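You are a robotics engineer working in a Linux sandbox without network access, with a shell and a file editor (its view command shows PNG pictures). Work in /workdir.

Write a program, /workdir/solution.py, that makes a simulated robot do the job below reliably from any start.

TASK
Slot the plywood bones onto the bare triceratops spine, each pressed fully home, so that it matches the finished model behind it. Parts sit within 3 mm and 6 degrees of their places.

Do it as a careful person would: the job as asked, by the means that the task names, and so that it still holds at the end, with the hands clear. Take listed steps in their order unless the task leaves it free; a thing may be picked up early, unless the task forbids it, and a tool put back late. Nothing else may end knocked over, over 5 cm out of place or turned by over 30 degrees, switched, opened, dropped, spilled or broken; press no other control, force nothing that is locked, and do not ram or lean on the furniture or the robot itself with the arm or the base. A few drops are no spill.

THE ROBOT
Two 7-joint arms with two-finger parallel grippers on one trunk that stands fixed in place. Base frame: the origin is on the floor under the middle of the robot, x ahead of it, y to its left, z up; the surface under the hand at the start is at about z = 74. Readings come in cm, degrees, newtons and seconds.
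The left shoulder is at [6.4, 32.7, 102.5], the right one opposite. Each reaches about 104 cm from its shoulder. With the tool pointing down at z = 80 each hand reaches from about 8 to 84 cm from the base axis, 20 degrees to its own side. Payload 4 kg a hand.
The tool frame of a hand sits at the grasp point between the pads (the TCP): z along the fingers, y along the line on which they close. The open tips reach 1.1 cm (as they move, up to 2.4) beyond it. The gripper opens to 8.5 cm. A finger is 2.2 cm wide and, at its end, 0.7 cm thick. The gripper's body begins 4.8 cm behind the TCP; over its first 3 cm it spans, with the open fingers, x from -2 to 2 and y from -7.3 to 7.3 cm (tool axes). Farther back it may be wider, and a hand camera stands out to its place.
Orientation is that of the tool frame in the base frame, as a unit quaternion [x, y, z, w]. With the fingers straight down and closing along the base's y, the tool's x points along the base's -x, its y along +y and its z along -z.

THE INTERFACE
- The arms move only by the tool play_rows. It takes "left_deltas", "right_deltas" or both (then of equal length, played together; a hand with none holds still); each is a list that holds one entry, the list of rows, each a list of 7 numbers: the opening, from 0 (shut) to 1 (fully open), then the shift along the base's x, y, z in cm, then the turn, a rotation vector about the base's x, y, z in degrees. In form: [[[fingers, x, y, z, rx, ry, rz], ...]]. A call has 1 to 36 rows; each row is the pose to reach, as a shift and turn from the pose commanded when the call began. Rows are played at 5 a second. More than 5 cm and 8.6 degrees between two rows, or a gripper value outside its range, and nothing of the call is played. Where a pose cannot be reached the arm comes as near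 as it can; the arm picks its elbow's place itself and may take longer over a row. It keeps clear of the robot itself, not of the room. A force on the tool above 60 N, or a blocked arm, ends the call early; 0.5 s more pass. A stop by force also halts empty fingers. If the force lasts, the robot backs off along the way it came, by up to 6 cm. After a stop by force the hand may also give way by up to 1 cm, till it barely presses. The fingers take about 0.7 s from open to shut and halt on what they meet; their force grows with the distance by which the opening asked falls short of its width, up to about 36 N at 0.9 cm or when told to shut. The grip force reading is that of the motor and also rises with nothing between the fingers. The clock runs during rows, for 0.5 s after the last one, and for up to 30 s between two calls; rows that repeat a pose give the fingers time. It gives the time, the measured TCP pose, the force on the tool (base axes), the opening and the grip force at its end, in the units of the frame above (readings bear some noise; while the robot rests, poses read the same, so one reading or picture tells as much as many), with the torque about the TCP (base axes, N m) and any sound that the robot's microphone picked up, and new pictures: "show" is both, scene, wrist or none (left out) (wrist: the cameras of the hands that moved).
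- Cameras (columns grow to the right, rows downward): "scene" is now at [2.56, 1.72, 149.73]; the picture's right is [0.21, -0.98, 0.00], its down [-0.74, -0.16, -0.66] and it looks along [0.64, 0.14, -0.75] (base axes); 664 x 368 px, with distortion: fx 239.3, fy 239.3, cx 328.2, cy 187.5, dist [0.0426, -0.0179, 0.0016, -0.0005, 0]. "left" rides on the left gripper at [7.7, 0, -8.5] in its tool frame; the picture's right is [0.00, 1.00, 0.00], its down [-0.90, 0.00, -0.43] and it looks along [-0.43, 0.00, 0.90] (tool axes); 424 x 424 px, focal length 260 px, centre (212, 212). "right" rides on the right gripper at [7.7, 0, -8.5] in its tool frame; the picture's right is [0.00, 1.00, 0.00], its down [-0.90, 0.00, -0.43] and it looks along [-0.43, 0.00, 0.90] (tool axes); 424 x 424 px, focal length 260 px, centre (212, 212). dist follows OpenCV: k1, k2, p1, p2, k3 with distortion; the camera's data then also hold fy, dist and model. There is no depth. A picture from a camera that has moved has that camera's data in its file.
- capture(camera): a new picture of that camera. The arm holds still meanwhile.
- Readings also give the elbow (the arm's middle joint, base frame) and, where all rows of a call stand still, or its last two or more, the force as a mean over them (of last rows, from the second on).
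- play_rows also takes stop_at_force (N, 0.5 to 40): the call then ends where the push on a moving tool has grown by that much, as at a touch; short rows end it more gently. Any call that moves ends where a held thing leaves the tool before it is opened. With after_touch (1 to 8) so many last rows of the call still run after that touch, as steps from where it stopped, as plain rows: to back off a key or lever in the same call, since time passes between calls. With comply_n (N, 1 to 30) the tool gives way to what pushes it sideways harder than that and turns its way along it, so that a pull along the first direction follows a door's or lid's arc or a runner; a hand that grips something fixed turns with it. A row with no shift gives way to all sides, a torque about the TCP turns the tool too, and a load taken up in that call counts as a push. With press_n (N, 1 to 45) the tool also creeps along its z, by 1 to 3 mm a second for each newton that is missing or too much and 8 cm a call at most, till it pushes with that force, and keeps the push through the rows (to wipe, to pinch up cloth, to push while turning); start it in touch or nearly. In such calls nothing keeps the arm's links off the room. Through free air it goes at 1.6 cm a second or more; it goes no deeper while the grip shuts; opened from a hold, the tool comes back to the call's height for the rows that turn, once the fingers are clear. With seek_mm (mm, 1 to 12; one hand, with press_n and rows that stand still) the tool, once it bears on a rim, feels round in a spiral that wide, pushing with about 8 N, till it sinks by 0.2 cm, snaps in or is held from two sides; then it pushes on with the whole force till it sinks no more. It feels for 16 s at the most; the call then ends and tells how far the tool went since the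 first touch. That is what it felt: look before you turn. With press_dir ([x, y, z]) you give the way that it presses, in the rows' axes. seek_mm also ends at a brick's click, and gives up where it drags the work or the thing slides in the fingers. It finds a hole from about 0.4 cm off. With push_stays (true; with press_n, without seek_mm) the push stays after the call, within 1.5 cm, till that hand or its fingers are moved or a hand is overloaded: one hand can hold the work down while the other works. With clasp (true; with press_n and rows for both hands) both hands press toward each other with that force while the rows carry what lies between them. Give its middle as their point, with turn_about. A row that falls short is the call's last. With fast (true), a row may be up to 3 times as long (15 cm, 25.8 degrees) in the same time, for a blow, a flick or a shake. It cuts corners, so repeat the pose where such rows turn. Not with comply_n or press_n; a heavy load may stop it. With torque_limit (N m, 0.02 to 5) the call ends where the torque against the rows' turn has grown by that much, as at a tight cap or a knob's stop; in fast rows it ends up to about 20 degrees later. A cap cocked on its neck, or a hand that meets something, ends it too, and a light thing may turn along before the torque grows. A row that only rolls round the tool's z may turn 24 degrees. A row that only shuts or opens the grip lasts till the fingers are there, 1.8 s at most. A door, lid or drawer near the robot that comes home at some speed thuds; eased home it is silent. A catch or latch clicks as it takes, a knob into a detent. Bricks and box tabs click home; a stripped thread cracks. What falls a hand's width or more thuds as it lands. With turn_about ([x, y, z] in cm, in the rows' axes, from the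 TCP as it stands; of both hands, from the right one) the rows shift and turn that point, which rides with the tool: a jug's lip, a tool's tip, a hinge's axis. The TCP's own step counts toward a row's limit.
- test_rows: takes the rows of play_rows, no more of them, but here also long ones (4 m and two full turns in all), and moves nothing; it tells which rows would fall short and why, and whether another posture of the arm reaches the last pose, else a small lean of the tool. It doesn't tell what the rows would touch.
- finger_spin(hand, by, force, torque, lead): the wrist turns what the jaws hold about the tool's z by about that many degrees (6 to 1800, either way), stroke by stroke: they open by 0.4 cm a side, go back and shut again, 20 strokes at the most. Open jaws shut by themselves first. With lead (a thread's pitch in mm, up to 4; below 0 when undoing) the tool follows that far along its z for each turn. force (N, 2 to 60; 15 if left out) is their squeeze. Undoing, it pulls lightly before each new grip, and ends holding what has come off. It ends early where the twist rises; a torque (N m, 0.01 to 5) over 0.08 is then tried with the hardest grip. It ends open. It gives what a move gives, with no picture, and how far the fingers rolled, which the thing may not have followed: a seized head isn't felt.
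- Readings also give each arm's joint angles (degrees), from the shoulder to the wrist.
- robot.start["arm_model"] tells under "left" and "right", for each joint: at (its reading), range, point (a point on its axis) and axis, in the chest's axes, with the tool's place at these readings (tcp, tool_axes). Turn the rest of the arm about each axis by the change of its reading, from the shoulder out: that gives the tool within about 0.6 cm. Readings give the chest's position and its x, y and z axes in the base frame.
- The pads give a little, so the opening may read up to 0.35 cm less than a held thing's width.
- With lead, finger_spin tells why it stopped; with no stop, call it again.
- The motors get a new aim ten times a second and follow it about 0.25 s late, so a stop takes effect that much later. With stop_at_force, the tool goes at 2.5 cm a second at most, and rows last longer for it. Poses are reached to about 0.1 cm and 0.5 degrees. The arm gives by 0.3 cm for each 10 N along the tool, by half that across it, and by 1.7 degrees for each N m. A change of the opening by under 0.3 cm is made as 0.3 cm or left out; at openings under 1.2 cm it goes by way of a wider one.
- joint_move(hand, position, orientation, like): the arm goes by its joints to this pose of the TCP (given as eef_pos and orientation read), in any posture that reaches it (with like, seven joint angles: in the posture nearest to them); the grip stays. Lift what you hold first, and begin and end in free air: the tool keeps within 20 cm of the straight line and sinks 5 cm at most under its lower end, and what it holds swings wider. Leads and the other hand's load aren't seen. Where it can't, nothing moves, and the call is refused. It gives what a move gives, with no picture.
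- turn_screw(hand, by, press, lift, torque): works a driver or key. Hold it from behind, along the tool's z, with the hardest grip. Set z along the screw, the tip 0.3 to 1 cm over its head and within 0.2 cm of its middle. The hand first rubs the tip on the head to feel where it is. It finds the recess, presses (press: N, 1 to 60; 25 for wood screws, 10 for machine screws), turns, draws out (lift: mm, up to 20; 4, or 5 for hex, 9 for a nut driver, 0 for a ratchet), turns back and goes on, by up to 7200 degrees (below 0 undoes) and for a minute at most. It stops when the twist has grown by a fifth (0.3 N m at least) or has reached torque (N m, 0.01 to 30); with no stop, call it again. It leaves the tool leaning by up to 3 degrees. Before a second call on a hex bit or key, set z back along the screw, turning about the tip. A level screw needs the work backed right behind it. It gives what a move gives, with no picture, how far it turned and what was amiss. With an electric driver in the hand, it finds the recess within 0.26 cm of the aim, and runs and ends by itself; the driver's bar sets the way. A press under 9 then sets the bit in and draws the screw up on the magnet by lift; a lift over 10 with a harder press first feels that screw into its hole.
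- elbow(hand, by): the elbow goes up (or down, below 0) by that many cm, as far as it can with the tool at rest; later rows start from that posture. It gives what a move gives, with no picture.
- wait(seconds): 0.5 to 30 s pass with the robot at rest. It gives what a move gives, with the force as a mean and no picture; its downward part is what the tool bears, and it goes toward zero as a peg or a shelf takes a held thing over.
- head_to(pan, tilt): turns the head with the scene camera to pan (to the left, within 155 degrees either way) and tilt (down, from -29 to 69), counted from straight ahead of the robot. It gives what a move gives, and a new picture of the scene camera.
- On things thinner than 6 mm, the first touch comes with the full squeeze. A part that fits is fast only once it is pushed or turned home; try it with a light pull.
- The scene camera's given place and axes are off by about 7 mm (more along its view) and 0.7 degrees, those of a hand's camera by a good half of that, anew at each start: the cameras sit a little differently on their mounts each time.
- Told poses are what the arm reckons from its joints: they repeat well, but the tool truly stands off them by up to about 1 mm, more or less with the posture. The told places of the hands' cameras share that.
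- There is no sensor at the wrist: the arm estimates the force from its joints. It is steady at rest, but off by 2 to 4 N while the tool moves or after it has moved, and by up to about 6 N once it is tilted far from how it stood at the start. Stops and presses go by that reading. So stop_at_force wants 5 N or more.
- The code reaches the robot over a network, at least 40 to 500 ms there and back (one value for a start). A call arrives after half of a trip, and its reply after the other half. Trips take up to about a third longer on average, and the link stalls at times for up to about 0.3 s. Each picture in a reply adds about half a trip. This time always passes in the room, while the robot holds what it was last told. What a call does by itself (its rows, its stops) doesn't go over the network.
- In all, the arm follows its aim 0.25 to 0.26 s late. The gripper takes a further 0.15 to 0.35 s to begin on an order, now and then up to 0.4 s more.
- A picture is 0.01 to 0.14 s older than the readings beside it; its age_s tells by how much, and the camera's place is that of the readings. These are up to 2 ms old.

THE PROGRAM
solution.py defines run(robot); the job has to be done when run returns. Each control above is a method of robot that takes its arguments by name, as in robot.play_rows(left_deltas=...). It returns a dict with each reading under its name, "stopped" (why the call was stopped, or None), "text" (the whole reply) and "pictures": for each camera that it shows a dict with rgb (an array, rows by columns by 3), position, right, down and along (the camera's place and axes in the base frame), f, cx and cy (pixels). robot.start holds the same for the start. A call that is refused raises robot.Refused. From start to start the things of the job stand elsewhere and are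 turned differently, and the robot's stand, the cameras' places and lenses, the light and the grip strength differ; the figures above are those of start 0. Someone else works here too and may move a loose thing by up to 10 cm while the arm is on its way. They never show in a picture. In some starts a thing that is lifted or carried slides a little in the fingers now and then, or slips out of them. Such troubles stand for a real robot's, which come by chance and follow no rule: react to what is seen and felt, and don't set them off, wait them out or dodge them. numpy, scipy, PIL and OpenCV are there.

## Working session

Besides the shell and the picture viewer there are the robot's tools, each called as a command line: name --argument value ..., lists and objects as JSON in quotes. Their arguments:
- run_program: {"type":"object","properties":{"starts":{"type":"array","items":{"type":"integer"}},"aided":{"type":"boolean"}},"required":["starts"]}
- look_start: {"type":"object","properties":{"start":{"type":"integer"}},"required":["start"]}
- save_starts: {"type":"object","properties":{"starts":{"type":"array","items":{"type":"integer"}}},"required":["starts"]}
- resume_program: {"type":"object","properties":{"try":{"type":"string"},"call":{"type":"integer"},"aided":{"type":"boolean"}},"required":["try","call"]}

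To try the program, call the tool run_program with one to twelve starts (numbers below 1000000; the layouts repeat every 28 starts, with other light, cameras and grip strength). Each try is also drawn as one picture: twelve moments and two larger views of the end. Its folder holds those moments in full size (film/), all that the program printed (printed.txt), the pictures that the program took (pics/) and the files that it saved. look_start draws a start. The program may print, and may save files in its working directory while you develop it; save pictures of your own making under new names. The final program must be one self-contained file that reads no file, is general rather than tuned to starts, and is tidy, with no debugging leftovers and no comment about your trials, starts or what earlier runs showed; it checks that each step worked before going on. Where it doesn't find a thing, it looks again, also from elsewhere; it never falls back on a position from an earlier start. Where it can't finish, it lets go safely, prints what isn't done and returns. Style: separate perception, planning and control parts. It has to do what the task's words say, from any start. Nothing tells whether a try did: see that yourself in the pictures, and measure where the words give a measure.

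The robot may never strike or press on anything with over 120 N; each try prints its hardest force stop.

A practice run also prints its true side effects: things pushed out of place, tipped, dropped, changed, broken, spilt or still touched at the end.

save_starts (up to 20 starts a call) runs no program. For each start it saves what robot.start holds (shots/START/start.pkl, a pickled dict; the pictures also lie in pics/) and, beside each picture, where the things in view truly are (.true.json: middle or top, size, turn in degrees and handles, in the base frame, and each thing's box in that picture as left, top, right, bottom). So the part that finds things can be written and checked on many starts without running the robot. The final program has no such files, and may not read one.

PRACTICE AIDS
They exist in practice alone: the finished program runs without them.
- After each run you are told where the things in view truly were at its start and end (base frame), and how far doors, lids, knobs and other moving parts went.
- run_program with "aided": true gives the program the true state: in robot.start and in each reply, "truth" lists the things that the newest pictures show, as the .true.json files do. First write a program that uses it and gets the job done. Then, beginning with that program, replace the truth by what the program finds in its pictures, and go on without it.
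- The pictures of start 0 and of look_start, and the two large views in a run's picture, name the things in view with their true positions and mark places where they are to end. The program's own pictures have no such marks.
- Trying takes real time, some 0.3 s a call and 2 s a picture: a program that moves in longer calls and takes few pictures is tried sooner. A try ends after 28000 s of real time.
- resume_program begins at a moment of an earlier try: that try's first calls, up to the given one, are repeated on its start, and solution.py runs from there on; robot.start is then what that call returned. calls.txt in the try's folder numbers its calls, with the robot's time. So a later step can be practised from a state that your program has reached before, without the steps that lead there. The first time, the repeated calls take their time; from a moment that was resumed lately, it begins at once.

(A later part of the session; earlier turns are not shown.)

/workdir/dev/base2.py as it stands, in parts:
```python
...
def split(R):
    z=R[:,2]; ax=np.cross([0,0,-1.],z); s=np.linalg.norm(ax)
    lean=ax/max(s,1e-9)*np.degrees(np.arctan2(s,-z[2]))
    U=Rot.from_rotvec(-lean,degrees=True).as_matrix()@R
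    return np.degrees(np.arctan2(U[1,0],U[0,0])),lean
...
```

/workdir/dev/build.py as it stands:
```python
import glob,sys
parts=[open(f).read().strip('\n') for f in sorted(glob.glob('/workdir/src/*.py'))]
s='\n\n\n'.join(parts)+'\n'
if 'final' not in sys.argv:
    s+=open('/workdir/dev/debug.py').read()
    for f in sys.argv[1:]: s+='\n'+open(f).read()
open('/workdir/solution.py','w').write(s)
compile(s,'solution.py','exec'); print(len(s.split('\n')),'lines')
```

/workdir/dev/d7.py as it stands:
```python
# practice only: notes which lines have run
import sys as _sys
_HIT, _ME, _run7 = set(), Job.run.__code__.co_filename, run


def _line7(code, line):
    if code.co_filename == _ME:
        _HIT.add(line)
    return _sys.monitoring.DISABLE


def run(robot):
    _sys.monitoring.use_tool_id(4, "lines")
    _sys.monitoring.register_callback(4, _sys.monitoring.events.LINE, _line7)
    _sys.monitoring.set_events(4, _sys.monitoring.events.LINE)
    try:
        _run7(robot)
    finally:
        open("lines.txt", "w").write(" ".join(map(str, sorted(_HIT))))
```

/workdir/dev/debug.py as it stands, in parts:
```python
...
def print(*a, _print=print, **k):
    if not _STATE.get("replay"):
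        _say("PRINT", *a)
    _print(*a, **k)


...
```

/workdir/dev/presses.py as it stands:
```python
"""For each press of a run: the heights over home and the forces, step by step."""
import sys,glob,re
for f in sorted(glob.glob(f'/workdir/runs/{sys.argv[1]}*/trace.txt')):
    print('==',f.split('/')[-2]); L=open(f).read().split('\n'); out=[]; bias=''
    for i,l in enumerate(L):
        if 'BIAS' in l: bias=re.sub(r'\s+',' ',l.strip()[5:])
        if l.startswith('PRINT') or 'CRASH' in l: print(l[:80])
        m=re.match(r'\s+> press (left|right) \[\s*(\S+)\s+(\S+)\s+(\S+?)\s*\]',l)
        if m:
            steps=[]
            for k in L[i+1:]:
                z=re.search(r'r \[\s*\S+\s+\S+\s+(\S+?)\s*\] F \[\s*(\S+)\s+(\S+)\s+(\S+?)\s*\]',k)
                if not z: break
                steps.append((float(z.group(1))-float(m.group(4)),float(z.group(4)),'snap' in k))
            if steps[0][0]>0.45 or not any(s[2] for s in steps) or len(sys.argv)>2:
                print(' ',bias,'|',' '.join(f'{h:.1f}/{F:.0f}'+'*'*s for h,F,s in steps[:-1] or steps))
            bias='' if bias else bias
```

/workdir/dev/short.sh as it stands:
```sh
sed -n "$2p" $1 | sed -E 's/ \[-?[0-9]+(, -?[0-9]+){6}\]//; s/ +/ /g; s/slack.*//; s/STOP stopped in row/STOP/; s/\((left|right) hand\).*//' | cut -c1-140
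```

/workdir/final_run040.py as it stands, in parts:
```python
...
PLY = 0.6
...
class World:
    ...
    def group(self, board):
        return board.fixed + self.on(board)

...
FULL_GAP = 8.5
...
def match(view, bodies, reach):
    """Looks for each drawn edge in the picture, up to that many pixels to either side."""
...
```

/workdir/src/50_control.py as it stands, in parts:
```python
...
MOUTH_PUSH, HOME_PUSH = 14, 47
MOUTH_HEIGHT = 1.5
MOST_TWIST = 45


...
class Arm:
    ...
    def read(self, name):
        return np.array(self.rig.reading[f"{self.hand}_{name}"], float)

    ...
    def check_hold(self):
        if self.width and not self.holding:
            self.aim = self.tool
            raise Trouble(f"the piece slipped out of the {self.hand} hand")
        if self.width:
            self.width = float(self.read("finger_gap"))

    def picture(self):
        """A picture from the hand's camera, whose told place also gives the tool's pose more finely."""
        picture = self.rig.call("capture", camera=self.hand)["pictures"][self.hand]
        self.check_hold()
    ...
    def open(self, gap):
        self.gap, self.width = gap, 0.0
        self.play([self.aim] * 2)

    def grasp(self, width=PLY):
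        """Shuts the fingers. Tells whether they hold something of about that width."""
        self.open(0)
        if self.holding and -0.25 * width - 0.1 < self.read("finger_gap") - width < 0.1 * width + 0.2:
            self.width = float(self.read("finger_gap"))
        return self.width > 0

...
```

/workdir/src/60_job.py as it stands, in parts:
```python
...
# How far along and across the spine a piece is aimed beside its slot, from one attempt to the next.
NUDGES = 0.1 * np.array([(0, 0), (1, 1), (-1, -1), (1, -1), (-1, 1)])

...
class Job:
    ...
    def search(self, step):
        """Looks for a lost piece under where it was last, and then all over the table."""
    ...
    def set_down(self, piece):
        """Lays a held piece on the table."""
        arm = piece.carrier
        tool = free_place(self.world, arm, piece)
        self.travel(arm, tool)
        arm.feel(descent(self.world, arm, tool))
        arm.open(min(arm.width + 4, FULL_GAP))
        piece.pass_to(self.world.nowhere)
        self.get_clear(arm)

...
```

run_program --starts '[231,232,233]' --aided true

```text
start 231: the program ran to its end; ended at 1130 s after 438 calls; force stops 0; side effects: none; picture: runs/043_start231/film.png
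truly, at the start (base frame, cm): dinosaur spine middle [63.2, -2.4, 80.8], turned 39.0 degrees; middle rib middle [68.1, 34.8, 78.1], turned 173.0 degrees; long rib middle [72.6, 35.0, 78.9], turned 173.0 degrees; short rib middle [63.8, 35.3, 77.4], turned 173.0 degrees; brown hip bone middle [71.4, 25.5, 77.3], turned 173.0 degrees; green hind leg middle [72.6, -29.3, 79.6], turned -91.0 degrees; green hind leg middle [72.4, -37.3, 79.6], turned -91.0 degrees; yellow shoulder bone middle [67.1, 26.0, 77.3], turned 173.0 degrees; blue foreleg middle [67.6, -29.2, 79.3], turned -91.0 degrees; blue foreleg middle [67.4, -37.2, 79.3], turned -91.0 degrees; orange frill middle [62.6, 26.1, 77.7], turned 173.0 degrees; leg holder middle [70.0, -33.2, 74.9], turned -91.0 degrees
truly, at the end (base frame, cm): dinosaur spine middle [62.8, -2.7, 80.8], turned 37.0 degrees; middle rib middle [60.0, -4.9, 85.4], turned 37.0 degrees; long rib middle [62.2, -3.2, 84.6], turned 37.0 degrees; short rib middle [64.5, -1.5, 85.8], turned 37.0 degrees; brown hip bone middle [57.8, -6.6, 86.1], turned -143.0 degrees; green hind leg middle [59.2, -9.9, 81.8], turned 37.0 degrees; green hind leg middle [55.0, -4.3, 81.8], turned 37.0 degrees; yellow shoulder bone middle [66.7, 0.2, 85.6], turned 37.0 degrees; blue foreleg middle [69.6, -2.0, 81.4], turned 37.0 degrees; blue foreleg middle [65.3, 3.6, 81.4], turned 37.0 degrees; orange frill middle [69.4, 2.3, 86.1], turned -143.0 degrees
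shoulder bone: the piece slipped out of the left hand
foreleg: it does not go into its slot
foreleg: it lay where it could not be gripped
done 10 CPU 173 calls 438 t 1129.6

start 232: the program ran to its end; ended at 655 s after 280 calls; force stops 0; side effects: none; picture: runs/043_start232/film.png
truly, at the start (base frame, cm): dinosaur spine middle [55.7, -0.7, 80.8], turned -159.0 degrees; middle rib middle [61.0, 33.8, 78.1], turned 170.0 degrees; long rib middle [65.5, 33.8, 78.9], turned 170.0 degrees; short rib middle [56.7, 34.6, 77.4], turned 170.0 degrees; brown hip bone middle [63.9, 24.4, 77.3], turned 170.0 degrees; green hind leg middle [70.4, -18.9, 79.6], turned -86.0 degrees; green hind leg middle [71.0, -26.9, 79.6], turned -86.0 degrees; yellow shoulder bone middle [59.6, 25.2, 77.3], turned 170.0 degrees; blue foreleg middle [65.4, -19.3, 79.3], turned -86.0 degrees; blue foreleg middle [66.0, -27.2, 79.3], turned -86.0 degrees; orange frill middle [55.1, 25.4, 77.7], turned 170.0 degrees; bone holder middle [60.2, 29.1, 74.9], turned -100.0 degrees
truly, at the end (base frame, cm): dinosaur spine middle [55.6, -0.7, 80.8], turned -159.0 degrees; middle rib middle [59.0, 0.6, 85.4], turned 21.0 degrees; long rib middle [56.3, -0.4, 84.6], turned -159.0 degrees; short rib middle [53.7, -1.4, 85.8], turned 21.0 degrees; brown hip bone middle [61.6, 1.6, 86.1], turned -159.0 degrees; green hind leg middle [61.1, 5.1, 81.8], turned -159.0 degrees; green hind leg middle [63.6, -1.4, 81.8], turned -159.0 degrees; yellow shoulder bone middle [51.1, -2.4, 85.6], turned -159.0 degrees; blue foreleg middle [49.0, 0.5, 81.4], turned -159.0 degrees; blue foreleg middle [51.5, -6.0, 81.4], turned -159.0 degrees; orange frill middle [47.9,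 -3.6, 86.1], turned -159.0 degrees
done 10 CPU 90 calls 280 t 655.3

start 233: the program ran to its end; ended at 2997 s after 800 calls; force stops 0; side effects: dino rib on the floor; picture: runs/043_start233/film.png
truly, at the start (base frame, cm): dinosaur spine middle [70.9, 2.1, 80.8], turned -94.0 degrees; middle rib middle [56.2, 35.5, 78.1], turned -169.0 degrees; long rib middle [60.4, 37.0, 78.9], turned -169.0 degrees; short rib middle [51.9, 34.7, 77.4], turned -169.0 degrees; brown hip bone middle [62.1, 27.7, 77.3], turned -169.0 degrees; green hind leg middle [71.3, -23.2, 79.6], turned -62.0 degrees; green hind leg middle [75.1, -30.3, 79.6], turned -62.0 degrees; yellow shoulder bone middle [57.8, 26.9, 77.3], turned -169.0 degrees; blue foreleg middle [66.9, -25.6, 79.3], turned -62.0 degrees; blue foreleg middle [70.7, -32.6, 79.3], turned -62.0 degrees; orange frill middle [53.6, 25.6, 77.7], turned -169.0 degrees; leg holder middle [71.0, -27.9, 74.9], turned -62.0 degrees; bone holder middle [57.1, 30.8, 74.9], turned -79.0 degrees
truly, at the end (base frame, cm): dinosaur spine middle [66.8, 1.7, 80.8], turned -93.0 degrees; middle rib middle [-32.9, -79.7, 0.3], turned -5.0 degrees; long rib middle [66.8, 2.5, 84.6], turned -93.0 degrees; short rib middle [66.7, -0.3, 85.8], turned -93.0 degrees; brown hip bone middle [67.1, 8.0, 86.1], turned -93.0 degrees; green hind leg middle [70.6, 8.7, 81.8], turned -93.0 degrees; green hind leg middle [63.6, 9.1, 81.8], turned -93.0 degrees; yellow shoulder bone middle [66.5, -3.1, 85.6], turned -93.0 degrees; blue foreleg middle [69.9, -4.3, 81.4], turned -93.0 degrees; blue foreleg middle [63.0, -3.9, 81.4], turned -93.0 degrees; orange frill middle [66.3, -6.5, 86.1], turned -93.0 degrees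; bone holder middle [57.1, 30.9, 74.9], turned -79.0 degrees
hind leg: it does not go into its slot
hind leg: the left arm did not get to its goal
hind leg: the piece slipped out of the left hand
middle rib: the piece slipped out of the left hand
middle rib: the piece slipped out of the left hand
middle rib: it is lost
middle rib: it is lost
middle rib: it is lost
Not done: a middle rib is not on the spine.
done 9 CPU 1136 calls 800 t 2997.3
```

```bash
cd /workdir && cp final_run040.py solution.py; python3 dev/presses.py 043
```

```text
== 043_start231
  hip bone [ 0.16 0.2 -0. ] | 1.1/0 1.1/7 1.1/13 1.1/19
   | 2.2/0
PRINT shoulder bone: the piece slipped out of the left hand
  hind leg [ 0.14 -0.07 -0. ] | 1.2/0 1.2/8 0.2/-0 0.1/6 0.1/12 -0.0/18 -0.0/25 -0.3/29 -0.4/34 -0.4/41 -0.5/48
  foreleg [-0.03 0.23 0. ] | 0.9/-0 0.9/5 0.9/10 0.9/15
   | 2.1/0
  foreleg [-0.24 0.05 0. ] | 1.2/1 1.2/6 1.2/12 1.1/16
   | 0.9/2 0.9/8 0.9/14 0.9/18
   | 1.5/2 1.5/8 1.5/13
   | 2.1/2
   | 1.5/1
PRINT foreleg: it does not go into its slot
PRINT foreleg: it lay where it could not be gripped
   | 1.1/1 1.1/6 1.1/12 1.0/16
  short rib [ 0.12 -0.06 -0. ] | 1.0/-0 0.5/-0 0.1/2 0.1/9 0.0/13*
  frill [ 0.14 -0.14 -0. ] | 1.1/1 1.1/7 1.1/12 1.1/17
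   | 1.2/1 1.2/7 1.2/12 1.2/18
   | 1.1/1 1.1/6 1.1/12 1.1/17
   | 2.4/-1
PRINT done 10 CPU 173 calls 438 t 1129.6
== 043_start232
  shoulder bone [-0.1 0.09 -0. ] | 0.9/-2 0.4/-1 0.0/2 0.0/10 0.0/15 -0.1/21*
  hind leg [ 0.03 -0.21 0. ] | 1.0/1 1.0/7 1.0/13 1.0/18
  hind leg [0.09 0.12 0. ] | 1.4/0 0.8/1 0.4/0 0.2/3 0.2/9 0.0/15*
  middle rib [ 0.18 -0.15 0. ] | 1.1/1 1.1/8 1.1/14
   | 1.1/1 1.1/8 1.1/14
   | 0.9/0 0.9/7 0.9/13
   | 2.1/1
PRINT done 10 CPU 90 calls 280 t 655.3
== 043_start233
  shoulder bone [ 0.19 0.02 -0. ] | 1.0/2 1.0/8 1.0/14 1.0/20
   | 1.0/0 1.0/6 1.0/11 1.0/17
  hind leg [ 0.13 -0.17 -0. ] | 0.9/3 0.9/7 0.9/13 0.8/17
   | 1.2/2 1.2/8 1.2/13 1.1/16
   | 1.2/2 1.2/7 1.1/11 1.0/16
   | 2.2/1
   | 1.5/1 1.5/6 1.5/12 1.4/15
PRINT hind leg: it does not go into its slot
PRINT hind leg: the left arm did not get to its goal
PRINT hind leg: the piece slipped out of the left hand
  foreleg [-0.16 0.01 0. ] | 1.2/0 1.2/6 1.2/13 1.2/19
   | 0.9/1 0.5/0 0.1/2 0.1/9 0.0/13*
PRINT middle rib: the piece slipped out of the left hand
PRINT middle rib: the piece slipped out of the left hand
PRINT middle rib: it is lost
  long rib [ 0.21 -0.09 -0. ] | 1.2/0 1.2/6 1.2/12 1.2/18
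   | 1.2/0 1.2/6 1.2/11 1.2/17
   | 1.2/0 1.2/6 1.2/13
   | 2.2/2
  short rib [-0.17 -0.14 0. ] | 2.3/2
  frill [ 0.24 0.06 -0. ] | 1.2/-0 1.2/6 1.2/10 1.2/16
   | 1.2/2 1.2/7 1.2/12 1.2/17
PRINT middle rib: it is lost
PRINT middle rib: it is lost
PRINT Not done: a middle rib is not on the spine.
PRINT done 9 CPU 1136 calls 800 t 2997.3
```

```bash
cd /workdir && f=runs/043_start233/trace.txt; a=$(grep -n "PRINT middle rib" $f | head -1 | cut -d: -f1); b=$(grep -n "PRINT middle rib" $f | sed -n 2p | cut -d: -f1); echo $a $b; sh dev/short.sh $f $((a-12)),$a | grep -v capture; echo ...; sed -n "$a,${b}p" $f | grep -n "stray" | grep -v ">" | sed -E 's/ +/ /g'; sed -n "$((b-34)),${b}p" $f | sed -E 's/ +/ /g; s/slack.*//' | grep -v "capture\|= \|TROUBLE" | cut -c1-190
```

```text
802 855
 #311 t875 l 2r [56.25 35.44 94.28] F [-0.1 -1.6 -0.1] gap 2.03 
 #312 t881 l 21r [56.2 35.51 82.23] F [-0.4 -1.6 0.8] gap 2.03 
 #313 t883 l 2r [56.21 35.51 82.25] F [-0.4 -1.6 1. ] gap 0.59 
 = True cpu 0.0
 #314 t885 l 5r [56.23 35.48 83.77] F [-1.1 -1.9 -0.8] gap 0.59 
 holds middle rib left tilt 0 tool in piece [0. 0. 7.65] pad 2.3
 > hover left middle rib
 BIAS middle rib [-0.02 0.22 -0. ]
 #315 t890 r 21r [ 35.34 -52.18 105.07] F [0.5 1.3 0.8] gap 1.48 
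 #316 t892 l 20r [56.17 35.51 98.38] F [ 0.5 -1.9 -0.6] gap 0.0 STOP 6 
 TROUBLE the piece slipped out of the left hand
 TROUBLE the piece slipped out of the left hand
PRINT middle rib: the piece slipped out of the left hand
...
32: stray 0.86 [62.02 30.11 76.16] normal [-0.01 -0. 1. ] ERR [0.12 0.01 0.06] tilt 89/90
 > locate bone holder 
 fit [0.71 0.71] 
 bone holder [57.16 30.79 74. ] -79.7 ERR [ 0.16 -0.01] 0.3
 > observe middle rib 
 #324 t913 l 20r [57.46 26.75 95.06] F [ 1.2 -1.5 -0.7] gap 8.51 [3, 29, -14, 88, 18, 59, -15] 
 #325 t916 l 14r [59.08 23.32 95.05] F [ 1.7 -1.7 -0.4] gap 8.51 [-1, 38, -32, 78, 33, 71, 53] 
 > locate bone holder 
 fit [0.63 0.63] 
 bone holder [57.17 30.79 73.99] -79.6 ERR [ 0.17 -0.01] 0.4
 > locate_stray middle rib 
 stray 0.86 [62.02 30.11 76.16] normal [-0.01 -0. 1. ] ERR [0.12 0.01 0.06] tilt 89/90
 > pick_up middle rib
 > plan_pickup middle rib [-4.2 0. 8. ] 
 left cost 2.5 edge w5.3 wk0.2 at [-0. 1.72 3.3 ] fwd [-0. -1. 0.] dir [ 0.01 0. -1. ] in [-0.04 -0. 2.5 ] out [-0.14 -0.8 1.26]
 #327 t927 l 9r [61.79 30.23 93.93] F [-2.6 -1. -0.8] gap 8.51 [-10, 41, -25, 71, 18, 71, 32] 
 #328 t929 l 2r [61.78 30.22 93.93] F [-2.7 -1.1 -0.7] gap 6.71 [-10, 41, -26, 71, 18, 71, 32] 
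 #329 t936 l 23r [61.75 30.24 80.36] F [ 0. -1.7 0. ] gap 6.71 [-10, 50, -23, 81, 23, 53, 28] 
 #330 t938 l 6r [61.8 30.22 77.82] F [-0.6 -1.1 1.5] gap 6.71 [-9, 52, -22, 82, 24, 50, 27] 
 #331 t940 l 2r [61.83 30.2 77.9 ] F [ 0.3 -1.5 3.5] gap 5.33 [-9, 52, -22, 82, 23, 50, 27] 
 #332 t948 l 27r [61.66 29.44 93.94] F [ 0.7 -1.3 -1.4] gap 5.33 [-10, 40, -26, 72, 18, 71, 31] 
 holds middle rib left tilt 90 tool in piece [-0. 1.72 3.3 ] pad 8.4
 > regrasp middle rib
 relay 2.1 face w0.6 wk0.0 at [-0.27 0. 7.63] fwd [ 0.17 0. -0.98] [-0.12 -0.71 -0.7 ] [-0.12 0.71 -0.7 ]
 > hand_over middle rib [50.4 3.2 96.8]
 #333 t953 l 13r [ 51.47 2.15 100.15] F [ 0.6 -2.1 -0.4] gap 4.19 [-21, 46, -57, 86, -9, 53, 58] STOP stopped in row 12 (left hand): the held thing left the tool; the commanded pose is now t
PRINT middle rib: the piece slipped out of the left hand
```

```bash
cd /workdir && cat > dev/slips.py <<'EOF'
"""Natural slips by the kind of hold, and how far from there the piece was found."""
import glob,re,sys,collections,numpy as np
holds=collections.Counter(); slips=collections.defaultdict(list)
for f in sorted(glob.glob(f'/workdir/runs/{sys.argv[1]}*/trace.txt')):
    L=open(f).read().split('\n'); gap={'l':0,'r':0}; pos={}; forced=-99; plan=''
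    for i,l in enumerate(L):
        if l.strip()=='DROP': forced=i
        m=re.search(r'#\d+ t\d+ ([lr]) \d+r\S* \[\s*(\S+)\s+(\S+)\s+(\S+?)\s*\] F .* gap (\S+)',l)
        if m:
            pos[m.group(1)]=np.array(m.groups()[1:4],float)
            if 'left the tool' not in l and i-forced>3: gap[m.group(1)]=float(m.group(5))
        m=re.search(r'(left|right) cost \S+ (edge|face) w(\S+) wk(\S+) at \[\s*\S+\s+(\S+)',l)
        if m: plan=m.group(2)+' wk'+m.group(4)
        if 'holds ' in l: holds['edge' if gap[l.split(' tilt')[0].split()[-1][0]]>1 else 'face']+=1
        m=re.match(r'PRINT (.*): the piece slipped out of the (l|r)',l)
        if m and i-forced>12:
            h=m.group(2); far=None
            for k in L[i+1:]:
                s=re.search(r'stray (\S+) \[\s*(\S+)\s+(\S+)',k)
                if s and float(s.group(1))>0.45: far=round(float(np.linalg.norm(np.array(s.groups()[1:],float)-pos[h][:2]))); break
                if k.startswith('PRINT'): break
            slips['edge' if gap[h]>1 else 'face'].append((f.split('/')[-2][:3]+'/'+f.split('start')[1].split('/')[0],m.group(1),far)+((gap[h],plan) if gap[h]>1 else ()))
print(holds)
print('face',len(slips['face']),[s[2] for s in slips['face']]); print('edge',*slips['edge'],sep='\n')
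EOF
python3 dev/slips.py 0; grep -h "Not done\|lost" runs/0[2-4]*/printed.txt | sort | uniq -c
```

```text
Counter({'face': 1045, 'edge': 108})
face 25 [3, 5, 4, 2, 3, 8, 7, 7, 6, 6, 9, 0, 0, None, 11, None, 3, 5, 8, 23, 1, 5, 2, 18, 8]
edge
('013/85', 'middle rib', 1, 5.64, 'edge wk0.6')
('013/85', 'middle rib', 1, 5.48, 'edge wk0.6')
('013/85', 'middle rib', 1, 5.54, 'edge wk0.6')
('014/95', 'shoulder bone', 5, 2.01, 'edge wk0.6')
('043/233', 'middle rib', None, 5.33, 'edge wk0.2')
      3 Not done: a foreleg is not on the spine.
      1 Not done: a middle rib is not on the spine.
      1 Not done: no piece has been put on the spine.
      3 middle rib: it is lost
```

```bash
cd /workdir && sed -n 330,333p runs/043_start233/calls.txt; cat > dev/mk_edge.py <<'EOF'
"""Writes a practice program that repeats the edge hold of try 043_start233 with a given opening."""
import pickle,sys
_,log=pickle.load(open('/workdir/runs/043_start233/log.pkl','rb'))
calls=[log[i][1] for i in (330,331,332)]
open('/workdir/solution.py','w').write(f'''CALLS = {calls!r}
GAP = {float(sys.argv[1])}
def run(robot):
    for call in CALLS:
        for row in call["left_deltas"][0]:
            row[0] = GAP / 8.5
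        r = robot.play_rows(**call)
        print(r["t"], r["left_finger_gap"], r["left_grasp_force"], r["stopped"])
    r = robot.wait(seconds=3)
    print(r["left_finger_gap"], r["left_grasp_force"])
''')
EOF
python3 dev/mk_edge.py 4.95; wc -c solution.py
```

```text
330 938.2 s play_rows
331 940.5 s play_rows
332 948.5 s play_rows
333 952.6 s play_rows
5284 solution.py
```

resume_program --try "043_start233" --call 330 --aided true

```text
start 233: the program ran to its end; ended at 956 s after 4 calls; force stops 0; side effects: dino rib is still touched; picture: runs/044_start233/film.png
truly, at the start (base frame, cm): dinosaur spine middle [70.9, 2.1, 80.8], turned -94.0 degrees; middle rib middle [56.2, 35.5, 78.1], turned -169.0 degrees; long rib middle [60.4, 37.0, 78.9], turned -169.0 degrees; short rib middle [51.9, 34.7, 77.4], turned -169.0 degrees; brown hip bone middle [62.1, 27.7, 77.3], turned -169.0 degrees; green hind leg middle [71.3, -23.2, 79.6], turned -62.0 degrees; green hind leg middle [75.1, -30.3, 79.6], turned -62.0 degrees; yellow shoulder bone middle [57.8, 26.9, 77.3], turned -169.0 degrees; blue foreleg middle [66.9, -25.6, 79.3], turned -62.0 degrees; blue foreleg middle [70.7, -32.6, 79.3], turned -62.0 degrees; orange frill middle [53.6, 25.6, 77.7], turned -169.0 degrees; leg holder middle [71.0, -27.9, 74.9], turned -62.0 degrees; bone holder middle [57.1, 30.8, 74.9], turned -79.0 degrees
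truly, at the end (base frame, cm): dinosaur spine middle [66.7, 1.7, 80.8], turned -93.0 degrees; middle rib middle [51.3, 0.7, 98.9], turned 77.0 degrees; long rib middle [60.4, 37.2, 78.9], turned -169.0 degrees; short rib middle [51.9, 34.7, 77.4], turned -169.0 degrees; brown hip bone middle [67.1, 8.1, 86.1], turned -93.0 degrees; green hind leg middle [63.6, 9.1, 81.8], turned -93.0 degrees; yellow shoulder bone middle [66.5, -3.1, 85.6], turned -93.0 degrees; blue foreleg middle [69.9, -4.2, 81.4], turned -93.0 degrees; blue foreleg middle [62.9, -3.9, 81.4], turned -93.0 degrees; orange frill middle [53.7, 25.6, 77.7], turned -169.0 degrees; bone holder middle [57.1, 30.9, 74.9], turned -79.0 degrees; leg holder middle [71.0, -27.9, 74.9], turned -62.0 degrees
940.3 5.33 19.3 None
948.3 5.33 19.0 None
951.7 5.33 18.7 None
5.33 18.5
```

```bash
cd /workdir && python3 dev/mk_edge.py 0
```

```text
(no output)
```

resume_program --try "043_start233" --call 330 --aided true

```text
start 233: the program ran to its end; ended at 956 s after 4 calls; force stops 0; side effects: dino rib is still touched; picture: runs/045_start233/film.png
truly, at the start (base frame, cm): dinosaur spine middle [70.9, 2.1, 80.8], turned -94.0 degrees; middle rib middle [56.2, 35.5, 78.1], turned -169.0 degrees; long rib middle [60.4, 37.0, 78.9], turned -169.0 degrees; short rib middle [51.9, 34.7, 77.4], turned -169.0 degrees; brown hip bone middle [62.1, 27.7, 77.3], turned -169.0 degrees; green hind leg middle [71.3, -23.2, 79.6], turned -62.0 degrees; green hind leg middle [75.1, -30.3, 79.6], turned -62.0 degrees; yellow shoulder bone middle [57.8, 26.9, 77.3], turned -169.0 degrees; blue foreleg middle [66.9, -25.6, 79.3], turned -62.0 degrees; blue foreleg middle [70.7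, -32.6, 79.3], turned -62.0 degrees; orange frill middle [53.6, 25.6, 77.7], turned -169.0 degrees; leg holder middle [71.0, -27.9, 74.9], turned -62.0 degrees; bone holder middle [57.1, 30.8, 74.9], turned -79.0 degrees
truly, at the end (base frame, cm): dinosaur spine middle [66.7, 1.7, 80.8], turned -93.0 degrees; middle rib middle [51.3, 0.8, 98.9], turned 79.0 degrees; long rib middle [60.4, 37.2, 78.9], turned -169.0 degrees; short rib middle [51.9, 34.7, 77.4], turned -169.0 degrees; green hind leg middle [63.6, 9.1, 81.8], turned -93.0 degrees; yellow shoulder bone middle [66.5, -3.1, 85.6], turned -93.0 degrees; blue foreleg middle [69.9, -4.2, 81.4], turned -93.0 degrees; blue foreleg middle [62.9, -3.9, 81.4], turned -93.0 degrees; orange frill middle [53.7, 25.6, 77.7], turned -169.0 degrees; bone holder middle [57.1, 30.9, 74.9], turned -79.0 degrees; leg holder middle [71.0, -27.9, 74.9], turned -62.0 degrees
940.5 5.33 39.0 None
948.5 5.33 38.8 None
951.9 5.33 38.5 None
5.33 38.2
```

```bash
cd /workdir && cp final_run040.py solution.py; grep -n "\.gap == 0\|\.holding\|\.grasp(\|arm\.gap\|other\.gap\|self\.gap" src/50_control.py src/60_job.py | cut -c1-150
```

```text
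src/50_control.py:34:        self.bias, self.gap, self.width = np.zeros(3), FULL_GAP, 0.0
src/50_control.py:49:        return hand_shape(self.width or self.gap)
src/50_control.py:53:        return self.gap == 0 and self.read("finger_gap") > PLY / 2 and self.read("grasp_force") > 10
src/50_control.py:61:        if self.width and not self.holding:
src/50_control.py:82:            rows = [np.r_[self.gap / FULL_GAP, tool[:3, 3] - self.aim[:3, 3], vector].tolist()
src/50_control.py:112:        self.gap, self.width = gap, 0.0
src/50_control.py:118:        if self.holding and -0.25 * width - 0.1 < self.read("finger_gap") - width < 0.1 * width + 0.2:
src/60_job.py:92:        arm.gap = FULL_GAP
src/60_job.py:170:        was, arm.gap = board.link.pose, FULL_GAP
src/60_job.py:180:        if arm.feel(descent(self.world, arm, tool)) and arm.grasp():
src/60_job.py:320:        if arm.feel(descent(self.world, arm, outside)) and arm.feel(arm.line(plan.tool)) and arm.grasp(plan.grasp.width):
src/60_job.py:368:                and taker.grasp(grasp.width)):
src/60_job.py:411:        other.gap = FULL_GAP
src/60_job.py:538:            if not (arm.holding and self.world.on(arm)):
src/60_job.py:541:                if arm.gap == 0:
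```

```bash
cd /workdir && python3 - <<'EOF'
import glob,re,numpy as np
ch=[]
for f in sorted(glob.glob('runs/0*/trace.txt')):
    L=open(f).read().split('\n')
    for i,l in enumerate(L):
        if 'holds ' in l:
            h=l.split(' tilt')[0].split()[-1][0]
            g=lambda k:(lambda m: m and float(m.group(1)))(re.search(r'#\d+ t\d+ '+h+r' \d+r.* gap (\S+)',k))
            before=[x for x in map(g,L[i-4:i]) if x]
            if len(before)<2 or before[-1]<1: continue
            seq=before[-2:]
            for k in L[i+1:]:
                x=g(k)
                if 'PRINT' in k or 'DROP' in k or 'left the tool' in k or (x and x>seq[-1]+0.8): break
                if x: seq.append(x)
            ch.append((round(seq[1]-seq[0],2),round(min(seq[1:])-seq[1],2)))
a=np.array(ch); print(len(a)); print('lift ',np.sort(a[:,0])[:14]); print('later',np.sort(a[:,1])[:10])
EOF
```

```text
108
lift  [-0.16 -0.05 -0.03 -0.02  0.    0.    0.    0.    0.    0.    0.    0.
  0.    0.  ]
later [-0.07 -0.04 -0.04 -0.04 -0.03 -0.03 -0.03 -0.03 -0.02  0.  ]
```

```bash
cd /workdir && python3 - <<'EOF'
def swap(p,*pairs):
    s=open(p).read()
    for a,b in pairs:
        assert s.count(a)==1,a
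        s=s.replace(a,b)
    open(p,'w').write(s)
swap('src/50_control.py',
('MOUTH_HEIGHT = 1.5\n','MOUTH_HEIGHT = 1.5\nEDGE_SQUEEZE = 0.5\n'),
('return self.gap == 0 and self.read("finger_gap") > PLY / 2 and self.read("grasp_force") > 10',
 'return self.read("finger_gap") > self.gap + PLY / 3 and self.read("grasp_force") > 10'),
('        self.gap, self.width = gap, 0.0\n','        self.gap, self.width = min(gap, FULL_GAP), 0.0\n'),
('''        """Shuts the fingers. Tells whether they hold something of about that width."""
''','''        """Shuts the fingers. Tells whether they hold something of about that width.

        Edges are then squeezed only lightly, so that the jaws do not snap shut on a piece that slips.
        """
'''),
('''            self.width = float(self.read("finger_gap"))
        return self.width > 0
''','''            self.width = float(self.read("finger_gap"))
        if self.width > 3 * PLY:
            self.gap = self.width - EDGE_SQUEEZE
        return self.width > 0
'''))
swap('src/60_job.py',
('arm.open(min(arm.width + 4, FULL_GAP))','arm.open(arm.width + 4)'),
('                if arm.gap == 0:\n','                if arm.gap <= arm.width:\n'),
('NUDGES = 0.1 * np.array([(0, 0), (1, 1), (-1, -1), (1, -1), (-1, 1)])',
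 'NUDGES = 0.11 * np.array([(0, 0), (1, 1), (-1, -1), (1, -1), (-1, 1), (2, 0), (-2, 0), (0, 2), (0, -2)])'))
EOF
f=runs/043_start233/trace.txt; a=$(grep -n "did not get to its goal" $f | head -1 | cut -d: -f1); sed -n "$((a-9)),$((a))p" $f | sed -E 's/ +/ /g; s/slack.*//' | grep -v "capture\|= " | cut -c1-200; python3 dev/build.py dev/d2.py dev/d7.py; rm runs/*/lines.txt
```

```text
 > pick_up hind leg
 > plan_pickup hind leg [-7.9 -3.5 2.9] 
 left cost 1.5 face w0.6 wk0.0 at [-1.07 0. 8.47] fwd [ 0.09 0. -1. ] dir [ 0.92 -0.13 -0.38] in [-2.29 0.32 0.96] out [0. 0. 0.]
 #183 t495 r 21r [ 35.34 -52.1 104.96] F [-0.4 2. 0.6] gap 8.48 [-27, 6, 7, 99, -1, 75, 1] 
 #184 t502 l 23r [ 32.94 -28.46 94.74] F [-0.3 -1.7 -0.8] gap 8.51 [84, 52, -12, 76, 78, 74, -127] 
 TROUBLE the left arm did not get to its goal
3038 lines
```

run_program --starts '[230,234,235,236]' --aided true

```text
start 230: the program ran to its end; ended at 785 s after 322 calls; force stops 0; side effects: none; picture: runs/046_start230/film.png
truly, at the start (base frame, cm): dinosaur spine middle [58.1, 5.8, 80.8], turned -105.0 degrees; middle rib middle [65.7, 39.5, 78.1], turned 152.0 degrees; long rib middle [69.9, 38.1, 78.9], turned 152.0 degrees; short rib middle [61.8, 41.6, 77.4], turned 152.0 degrees; brown hip bone middle [65.4, 29.7, 77.3], turned 152.0 degrees; green hind leg middle [67.3, -21.8, 79.6], turned -61.0 degrees; green hind leg middle [71.2, -28.9, 79.6], turned -61.0 degrees; yellow shoulder bone middle [61.6, 31.8, 77.3], turned 152.0 degrees; blue foreleg middle [62.9, -24.2, 79.3], turned -61.0 degrees; blue foreleg middle [66.8, -31.2, 79.3], turned -61.0 degrees; orange frill middle [57.4, 33.4, 77.7], turned 152.0 degrees; bone holder middle [63.4, 35.3,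 74.9], turned -118.0 degrees
truly, at the end (base frame, cm): dinosaur spine middle [58.1, 5.7, 80.8], turned -105.0 degrees; middle rib middle [59.1, 9.2, 85.4], turned 75.0 degrees; long rib middle [58.3, 6.5, 84.6], turned -105.0 degrees; short rib middle [57.6, 3.8, 85.8], turned 75.0 degrees; brown hip bone middle [59.8, 11.9, 86.1], turned 75.0 degrees; green hind leg middle [63.4, 11.8, 81.8], turned -105.0 degrees; green hind leg middle [56.6, 13.6, 81.8], turned -104.0 degrees; yellow shoulder bone middle [56.9, 1.1, 85.6], turned 75.0 degrees; blue foreleg middle [60.0, -0.8, 81.4], turned -105.0 degrees; blue foreleg middle [53.3, 1.1, 81.4], turned -104.0 degrees; orange frill middle [56.0, -2.2, 86.1], turned 75.0 degrees; bone holder middle [63.4, 35.3, 74.9], turned -119.0 degrees
long rib: the piece slipped out of the left hand
short rib: the piece slipped out of the left hand
done 10 CPU 114 calls 322 t 784.7

start 234: the program ran to its end; ended at 773 s after 315 calls; force stops 0; side effects: none; picture: runs/046_start234/film.png
truly, at the start (base frame, cm): dinosaur spine middle [70.2, -2.0, 80.8], turned -136.0 degrees; middle rib middle [74.3, 34.8, 78.1], turned -178.0 degrees; long rib middle [78.6, 35.6, 78.9], turned -178.0 degrees; short rib middle [69.9, 34.6, 77.4], turned -178.0 degrees; brown hip bone middle [79.0, 26.1, 77.3], turned -178.0 degrees; green hind leg middle [62.4, -29.4, 79.6], turned -52.0 degrees; green hind leg middle [67.3, -35.7, 79.6], turned -52.0 degrees; yellow shoulder bone middle [74.6, 26.0, 77.3], turned -178.0 degrees; blue foreleg middle [58.4, -32.4, 79.3], turned -52.0 degrees; blue foreleg middle [63.3, -38.8, 79.3], turned -52.0 degrees; orange frill middle [70.2, 25.3, 77.7],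 turned -178.0 degrees; leg holder middle [62.8, -34.1, 74.9], turned -52.0 degrees; bone holder middle [74.4, 30.0, 74.9], turned -88.0 degrees
truly, at the end (base frame, cm): dinosaur spine middle [66.3, -2.1, 80.8], turned -136.0 degrees; middle rib middle [68.8, 0.4, 85.4], turned -136.0 degrees; long rib middle [66.8, -1.6, 84.6], turned -135.0 degrees; short rib middle [64.8, -3.6, 85.8], turned -136.0 degrees; brown hip bone middle [70.8, 2.3, 86.1], turned 44.0 degrees; green hind leg middle [73.9, 0.4, 81.8], turned -136.0 degrees; green hind leg middle [69.0, 5.4, 81.8], turned -136.0 degrees; yellow shoulder bone middle [62.8, -5.5, 85.6], turned -136.0 degrees; blue foreleg middle [64.5, -8.7, 81.4], turned -136.0 degrees; blue foreleg middle [59.7, -3.7, 81.4], turned -135.0 degrees; orange frill middle [60.3, -7.9, 86.1], turned -135.0 degrees; leg holder middle [62.8, -34.1, 74.9], turned -52.0 degrees
hip bone: the grasp does not suit its seat
done 10 CPU 125 calls 315 t 773.4

start 235: the program ran to its end; ended at 854 s after 327 calls; force stops 0; side effects: none; picture: runs/046_start235/film.png
truly, at the start (base frame, cm): dinosaur spine middle [64.5, 8.9, 80.8], turned -109.0 degrees; middle rib middle [62.6, 47.5, 78.1], turned 154.0 degrees; long rib middle [66.8, 46.2, 78.9], turned 154.0 degrees; short rib middle [58.6, 49.5, 77.4], turned 154.0 degrees; brown hip bone middle [62.6, 37.7, 77.3], turned 154.0 degrees; green hind leg middle [59.2, -16.9, 79.6], turned -93.0 degrees; green hind leg middle [58.8, -24.9, 79.6], turned -93.0 degrees; yellow shoulder bone middle [58.7, 39.6, 77.3], turned 154.0 degrees; blue foreleg middle [54.2, -16.6, 79.3], turned -93.0 degrees; blue foreleg middle [53.8, -24.6, 79.3],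 turned -93.0 degrees; orange frill middle [54.5, 41.1, 77.7], turned 154.0 degrees; leg holder middle [56.5, -20.7, 74.9], turned -93.0 degrees; bone holder middle [60.5, 43.2, 74.9], turned -116.0 degrees
truly, at the end (base frame, cm): dinosaur spine middle [64.5, 8.9, 80.8], turned -109.0 degrees; middle rib middle [65.7, 12.3, 85.4], turned 71.0 degrees; long rib middle [64.8, 9.6, 84.6], turned 71.0 degrees; short rib middle [63.9, 7.0, 85.8], turned -109.0 degrees; brown hip bone middle [66.6, 14.9, 86.1], turned 71.0 degrees; green hind leg middle [70.2, 14.6, 81.8], turned -109.0 degrees; green hind leg middle [63.6, 16.9, 81.8], turned -109.0 degrees; yellow shoulder bone middle [62.9, 4.3, 85.6], turned 71.0 degrees; blue foreleg middle [59.3, 4.6, 81.4], turned -109.0 degrees; blue foreleg middle [65.9, 2.3, 81.4], turned -109.0 degrees; orange frill middle [61.8, 1.1, 86.1], turned 71.0 degrees; bone holder middle [60.5, 43.2, 74.9], turned -117.0 degrees
hind leg: the piece slipped out of the left hand
short rib: the piece slipped out of the left hand
done 10 CPU 161 calls 327 t 853.8

start 236: the program ran to its end; ended at 1531 s after 537 calls; force stops 0; side effects: none; picture: runs/046_start236/film.png
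truly, at the start (base frame, cm): dinosaur spine middle [51.2, 2.2, 80.8], turned -135.0 degrees; middle rib middle [45.9, 42.2, 78.1], turned -158.0 degrees; long rib middle [49.7, 44.5, 78.9], turned -158.0 degrees; short rib middle [41.8, 40.6, 77.4], turned -158.0 degrees; brown hip bone middle [53.2, 35.7, 77.3], turned -158.0 degrees; green hind leg middle [63.9, -25.4, 79.6], turned -78.0 degrees; green hind leg middle [65.6, -33.2, 79.6], turned -78.0 degrees; yellow shoulder bone middle [49.2, 34.1, 77.3], turned -158.0 degrees; blue foreleg middle [59.0, -26.5, 79.3], turned -78.0 degrees; blue foreleg middle [60.7, -34.3, 79.3], turned -78.0 degrees; orange frill middle [45.3, 32.0, 77.7], turned -158.0 degrees; bone holder middle [47.7, 37.8, 74.9], turned -68.0 degrees; leg holder middle [62.3, -29.8, 74.9], turned -78.0 degrees; finished model middle [90.7, 4.1, 90.6], turned -115.0 degrees
truly, at the end (base frame, cm): dinosaur spine middle [51.8, 2.8, 80.8], turned -136.0 degrees; middle rib middle [54.4, 5.2, 85.4], turned 44.0 degrees; long rib middle [52.3, 3.3, 84.6], turned -136.0 degrees; short rib middle [50.3, 1.4, 85.8], turned -136.0 degrees; brown hip bone middle [56.4, 7.2, 86.1], turned -136.0 degrees; green hind leg middle [59.4, 5.2, 81.8], turned -137.0 degrees; green hind leg middle [54.6, 10.3, 81.8], turned -136.0 degrees; yellow shoulder bone middle [48.3, -0.6, 85.6], turned -136.0 degrees; blue foreleg middle [50.0, -3.8, 81.4], turned -136.0 degrees; blue foreleg middle [45.2, 1.3, 81.4], turned -136.0 degrees; orange frill middle [45.8, -2.9, 86.1], turned -136.0 degrees; bone holder middle [47.7, 37.8, 74.9], turned -68.0 degrees
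hind leg: the piece slipped out of the right hand
foreleg: the piece slipped out of the right hand
foreleg: the piece slipped out of the right hand
foreleg: it does not go into its slot
foreleg: the piece slipped out of the right hand
middle rib: the piece slipped out of the left hand
long rib: the piece slipped out of the left hand
done 10 CPU 377 calls 537 t 1530.7
```

```bash
cd /workdir && cp final_run040.py solution.py; grep -l CRASH runs/046*/trace.txt; python3 dev/presses.py 046 | grep -v PRINT; python3 dev/slips.py 046
```

```text
== 046_start230
   | 1.0/-1 1.0/6 1.0/13 1.0/20
   | 2.2/-1
   | 0.7/-2 0.3/-1 0.1/3 0.1/10 -0.0/17*
   | 0.7/-1 0.3/-1 0.1/4 0.0/10*
== 046_start234
   | 0.1/2
== 046_start235
   | 0.0/2
   | 1.7/2
== 046_start236
   | 2.9/1
   | 2.8/-0
   | 2.8/-1
   | 2.9/0
   | 3.1/0
   | 2.9/2
   | 2.9/-0
   | 2.8/-1
   | 2.9/-1
Counter({'face': 44, 'edge': 7})
face 2 [15, 0]
edge
```

```bash
cd /workdir && ls && ls src dev && cmp solution.py final_run040.py && echo same && wc -l solution.py src/*.py
```

```text
cases
dev
final_run023.py
final_run035.py
final_run040.py
pics
runs
shots
solution.py
src
src_ctx11
src_ctx12
src_ctx13
src_ctx4
src_ctx5
src_ctx6
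src_ctx7
src_ctx8
src_ctx9
start0
v
dev:
b1.py
b2.py
b3.py
b4.py
b5.py
base.py
base2.py
build.py
cases.py
check.py
cover.py
d1.py
d2.py
d3.py
d4.py
d5.py
d6.py
d7.py
d8.py
debug.py
drops.py
end023.txt
end024.txt
end035.txt
end036.txt
end040.txt
ex1.py
ex2.py
ex3.py
ex4.py
g1.py
g2.py
g3.py
g4.py
g5.py
g6.py
g7.py
kin.py
known.pkl
known0.pkl
lay.py
load.py
loose0.py
mk_edge.py
mont.py
presses.py
reach.py
replay.py
s1.py
s2.py
short.sh
show.py
slips.py
stats.py
sub.py
t1.py
t10.py
t2.py
t3.py
t4.py
t5.py
t6.py
t7.py
t8.py
t9.py
truth.py
u1.py
u2.py
v1.py
v2.py
v3.py
v4.py
v5.py
v6.py
v7.py
v8.py
v9.py
vis0.py
w1.py
w2.py
w3.py
w4.py
w5.py
w6.py
w7.py
w8.py
w9.py
x1.py
x10.py
x2.py
x3.py
x4.py
x5.py
x6.py
x7.py
x8.py
x9.py
y1.py
y2.py
y3.py
z1.py
z2.py
z3.py
z4.py

src:
00_head.py
10_geometry.py
20_kit.py
25_hand.py
30_perception.py
35_estimation.py
36_strays.py
40_planning.py
45_regrasping.py
50_control.py
60_job.py
same
  2755 solution.py
    26 src/00_head.py
   141 src/10_geometry.py
   219 src/20_kit.py
    74 src/25_hand.py
   325 src/30_perception.py
   183 src/35_estimation.py
   218 src/36_strays.py
   422 src/40_planning.py
   371 src/45_regrasping.py
   167 src/50_control.py
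   599 src/60_job.py
  5500 total
```

```bash
cd /workdir && diff -r src src_ctx13 | head -200; ls -d runs/* 2>/dev/null | tail -20; ls -d tries/* 2>/dev/null | tail
```

```text
diff -r src/50_control.py src_ctx13/50_control.py
7,9c7
< MOUTH_PUSH, HOME_PUSH = 14, 47
< MOUTH_HEIGHT = 1.5
< EDGE_SQUEEZE = 0.5
---
> MOST_PUSH = 50
54c52
<         return self.read("finger_gap") > self.gap + PLY / 3 and self.read("grasp_force") > 10
---
>         return self.gap == 0 and self.read("finger_gap") > PLY / 2 and self.read("grasp_force") > 10
113c111
<         self.gap, self.width = min(gap, FULL_GAP), 0.0
---
>         self.gap, self.width = gap, 0.0
117,120c115
<         """Shuts the fingers. Tells whether they hold something of about that width.
< 
<         Edges are then squeezed only lightly, so that the jaws do not snap shut on a piece that slips.
<         """
---
>         """Shuts the fingers. Tells whether they hold something of about that width."""
124,125d118
<         if self.width > 3 * PLY:
<             self.gap = self.width - EDGE_SQUEEZE
149c142
<         """Goes down to a pose and pushes harder and harder, giving way sideways, until something snaps.
---
>         """Goes down to a pose and pushes harder and harder there, giving way sideways, until something snaps.
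151c144
<         At the slot's mouth it pushes only gently. Tells whether it got near that pose and came to bear there.
---
>         Tells whether it got near that pose and came to bear there.
155,159c148,153
<         for _ in range(14):
<             force, height = self.read("contact_force") - idle, self.tool[2, 3] - home[2, 3]
<             inside, step = height < 0.5, np.r_[np.clip(0.03 * force[:2], -0.2, 0.2), -0.5]
<             bore = bore or (inside and force[2] > TOUCH)
<             if (self.rig.snapped or force[2] > (HOME_PUSH if inside else MOUTH_PUSH) or not -0.5 < height < MOUTH_HEIGHT
---
>         if self.tool[2, 3] > home[2, 3] + 0.5:
>             return False
>         for _ in range(10):
>             force = self.read("contact_force") - idle
>             bore, step = bore or force[2] > TOUCH, np.r_[np.clip(0.03 * force[:2], -0.2, 0.2), -0.5]
>             if (self.rig.snapped or force[2] > MOST_PUSH - 3 or self.tool[2, 3] < home[2, 3] - 0.5
diff -r src/60_job.py src_ctx13/60_job.py
8,9d7
< # How far along and across the spine a piece is aimed beside its slot, from one attempt to the next.
< NUDGES = 0.11 * np.array([(0, 0), (1, 1), (-1, -1), (1, -1), (-1, 1), (2, 0), (-2, 0), (0, 2), (0, -2)])
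339c337
<         arm.open(arm.width + 4)
---
>         arm.open(min(arm.width + 4, FULL_GAP))
466c464
<         for nudge in NUDGES:
---
>         for attempt in range(4):
476c474
<             home = shifted(self.home(piece), self.world.spine.link.pose[:3, :2] @ nudge)
---
>             home = self.home(piece)
541c539
<                 if arm.gap <= arm.width:
---
>                 if arm.gap == 0:
runs/040_start221
runs/040_start222
runs/041_start218
runs/042_start223
runs/042_start224
runs/042_start225
runs/042_start226
runs/042_start227
runs/042_start228
runs/042_start229
runs/042_start230
runs/043_start231
runs/043_start232
runs/043_start233
runs/044_start233
runs/045_start233
runs/046_start230
runs/046_start234
runs/046_start235
runs/046_start236
```

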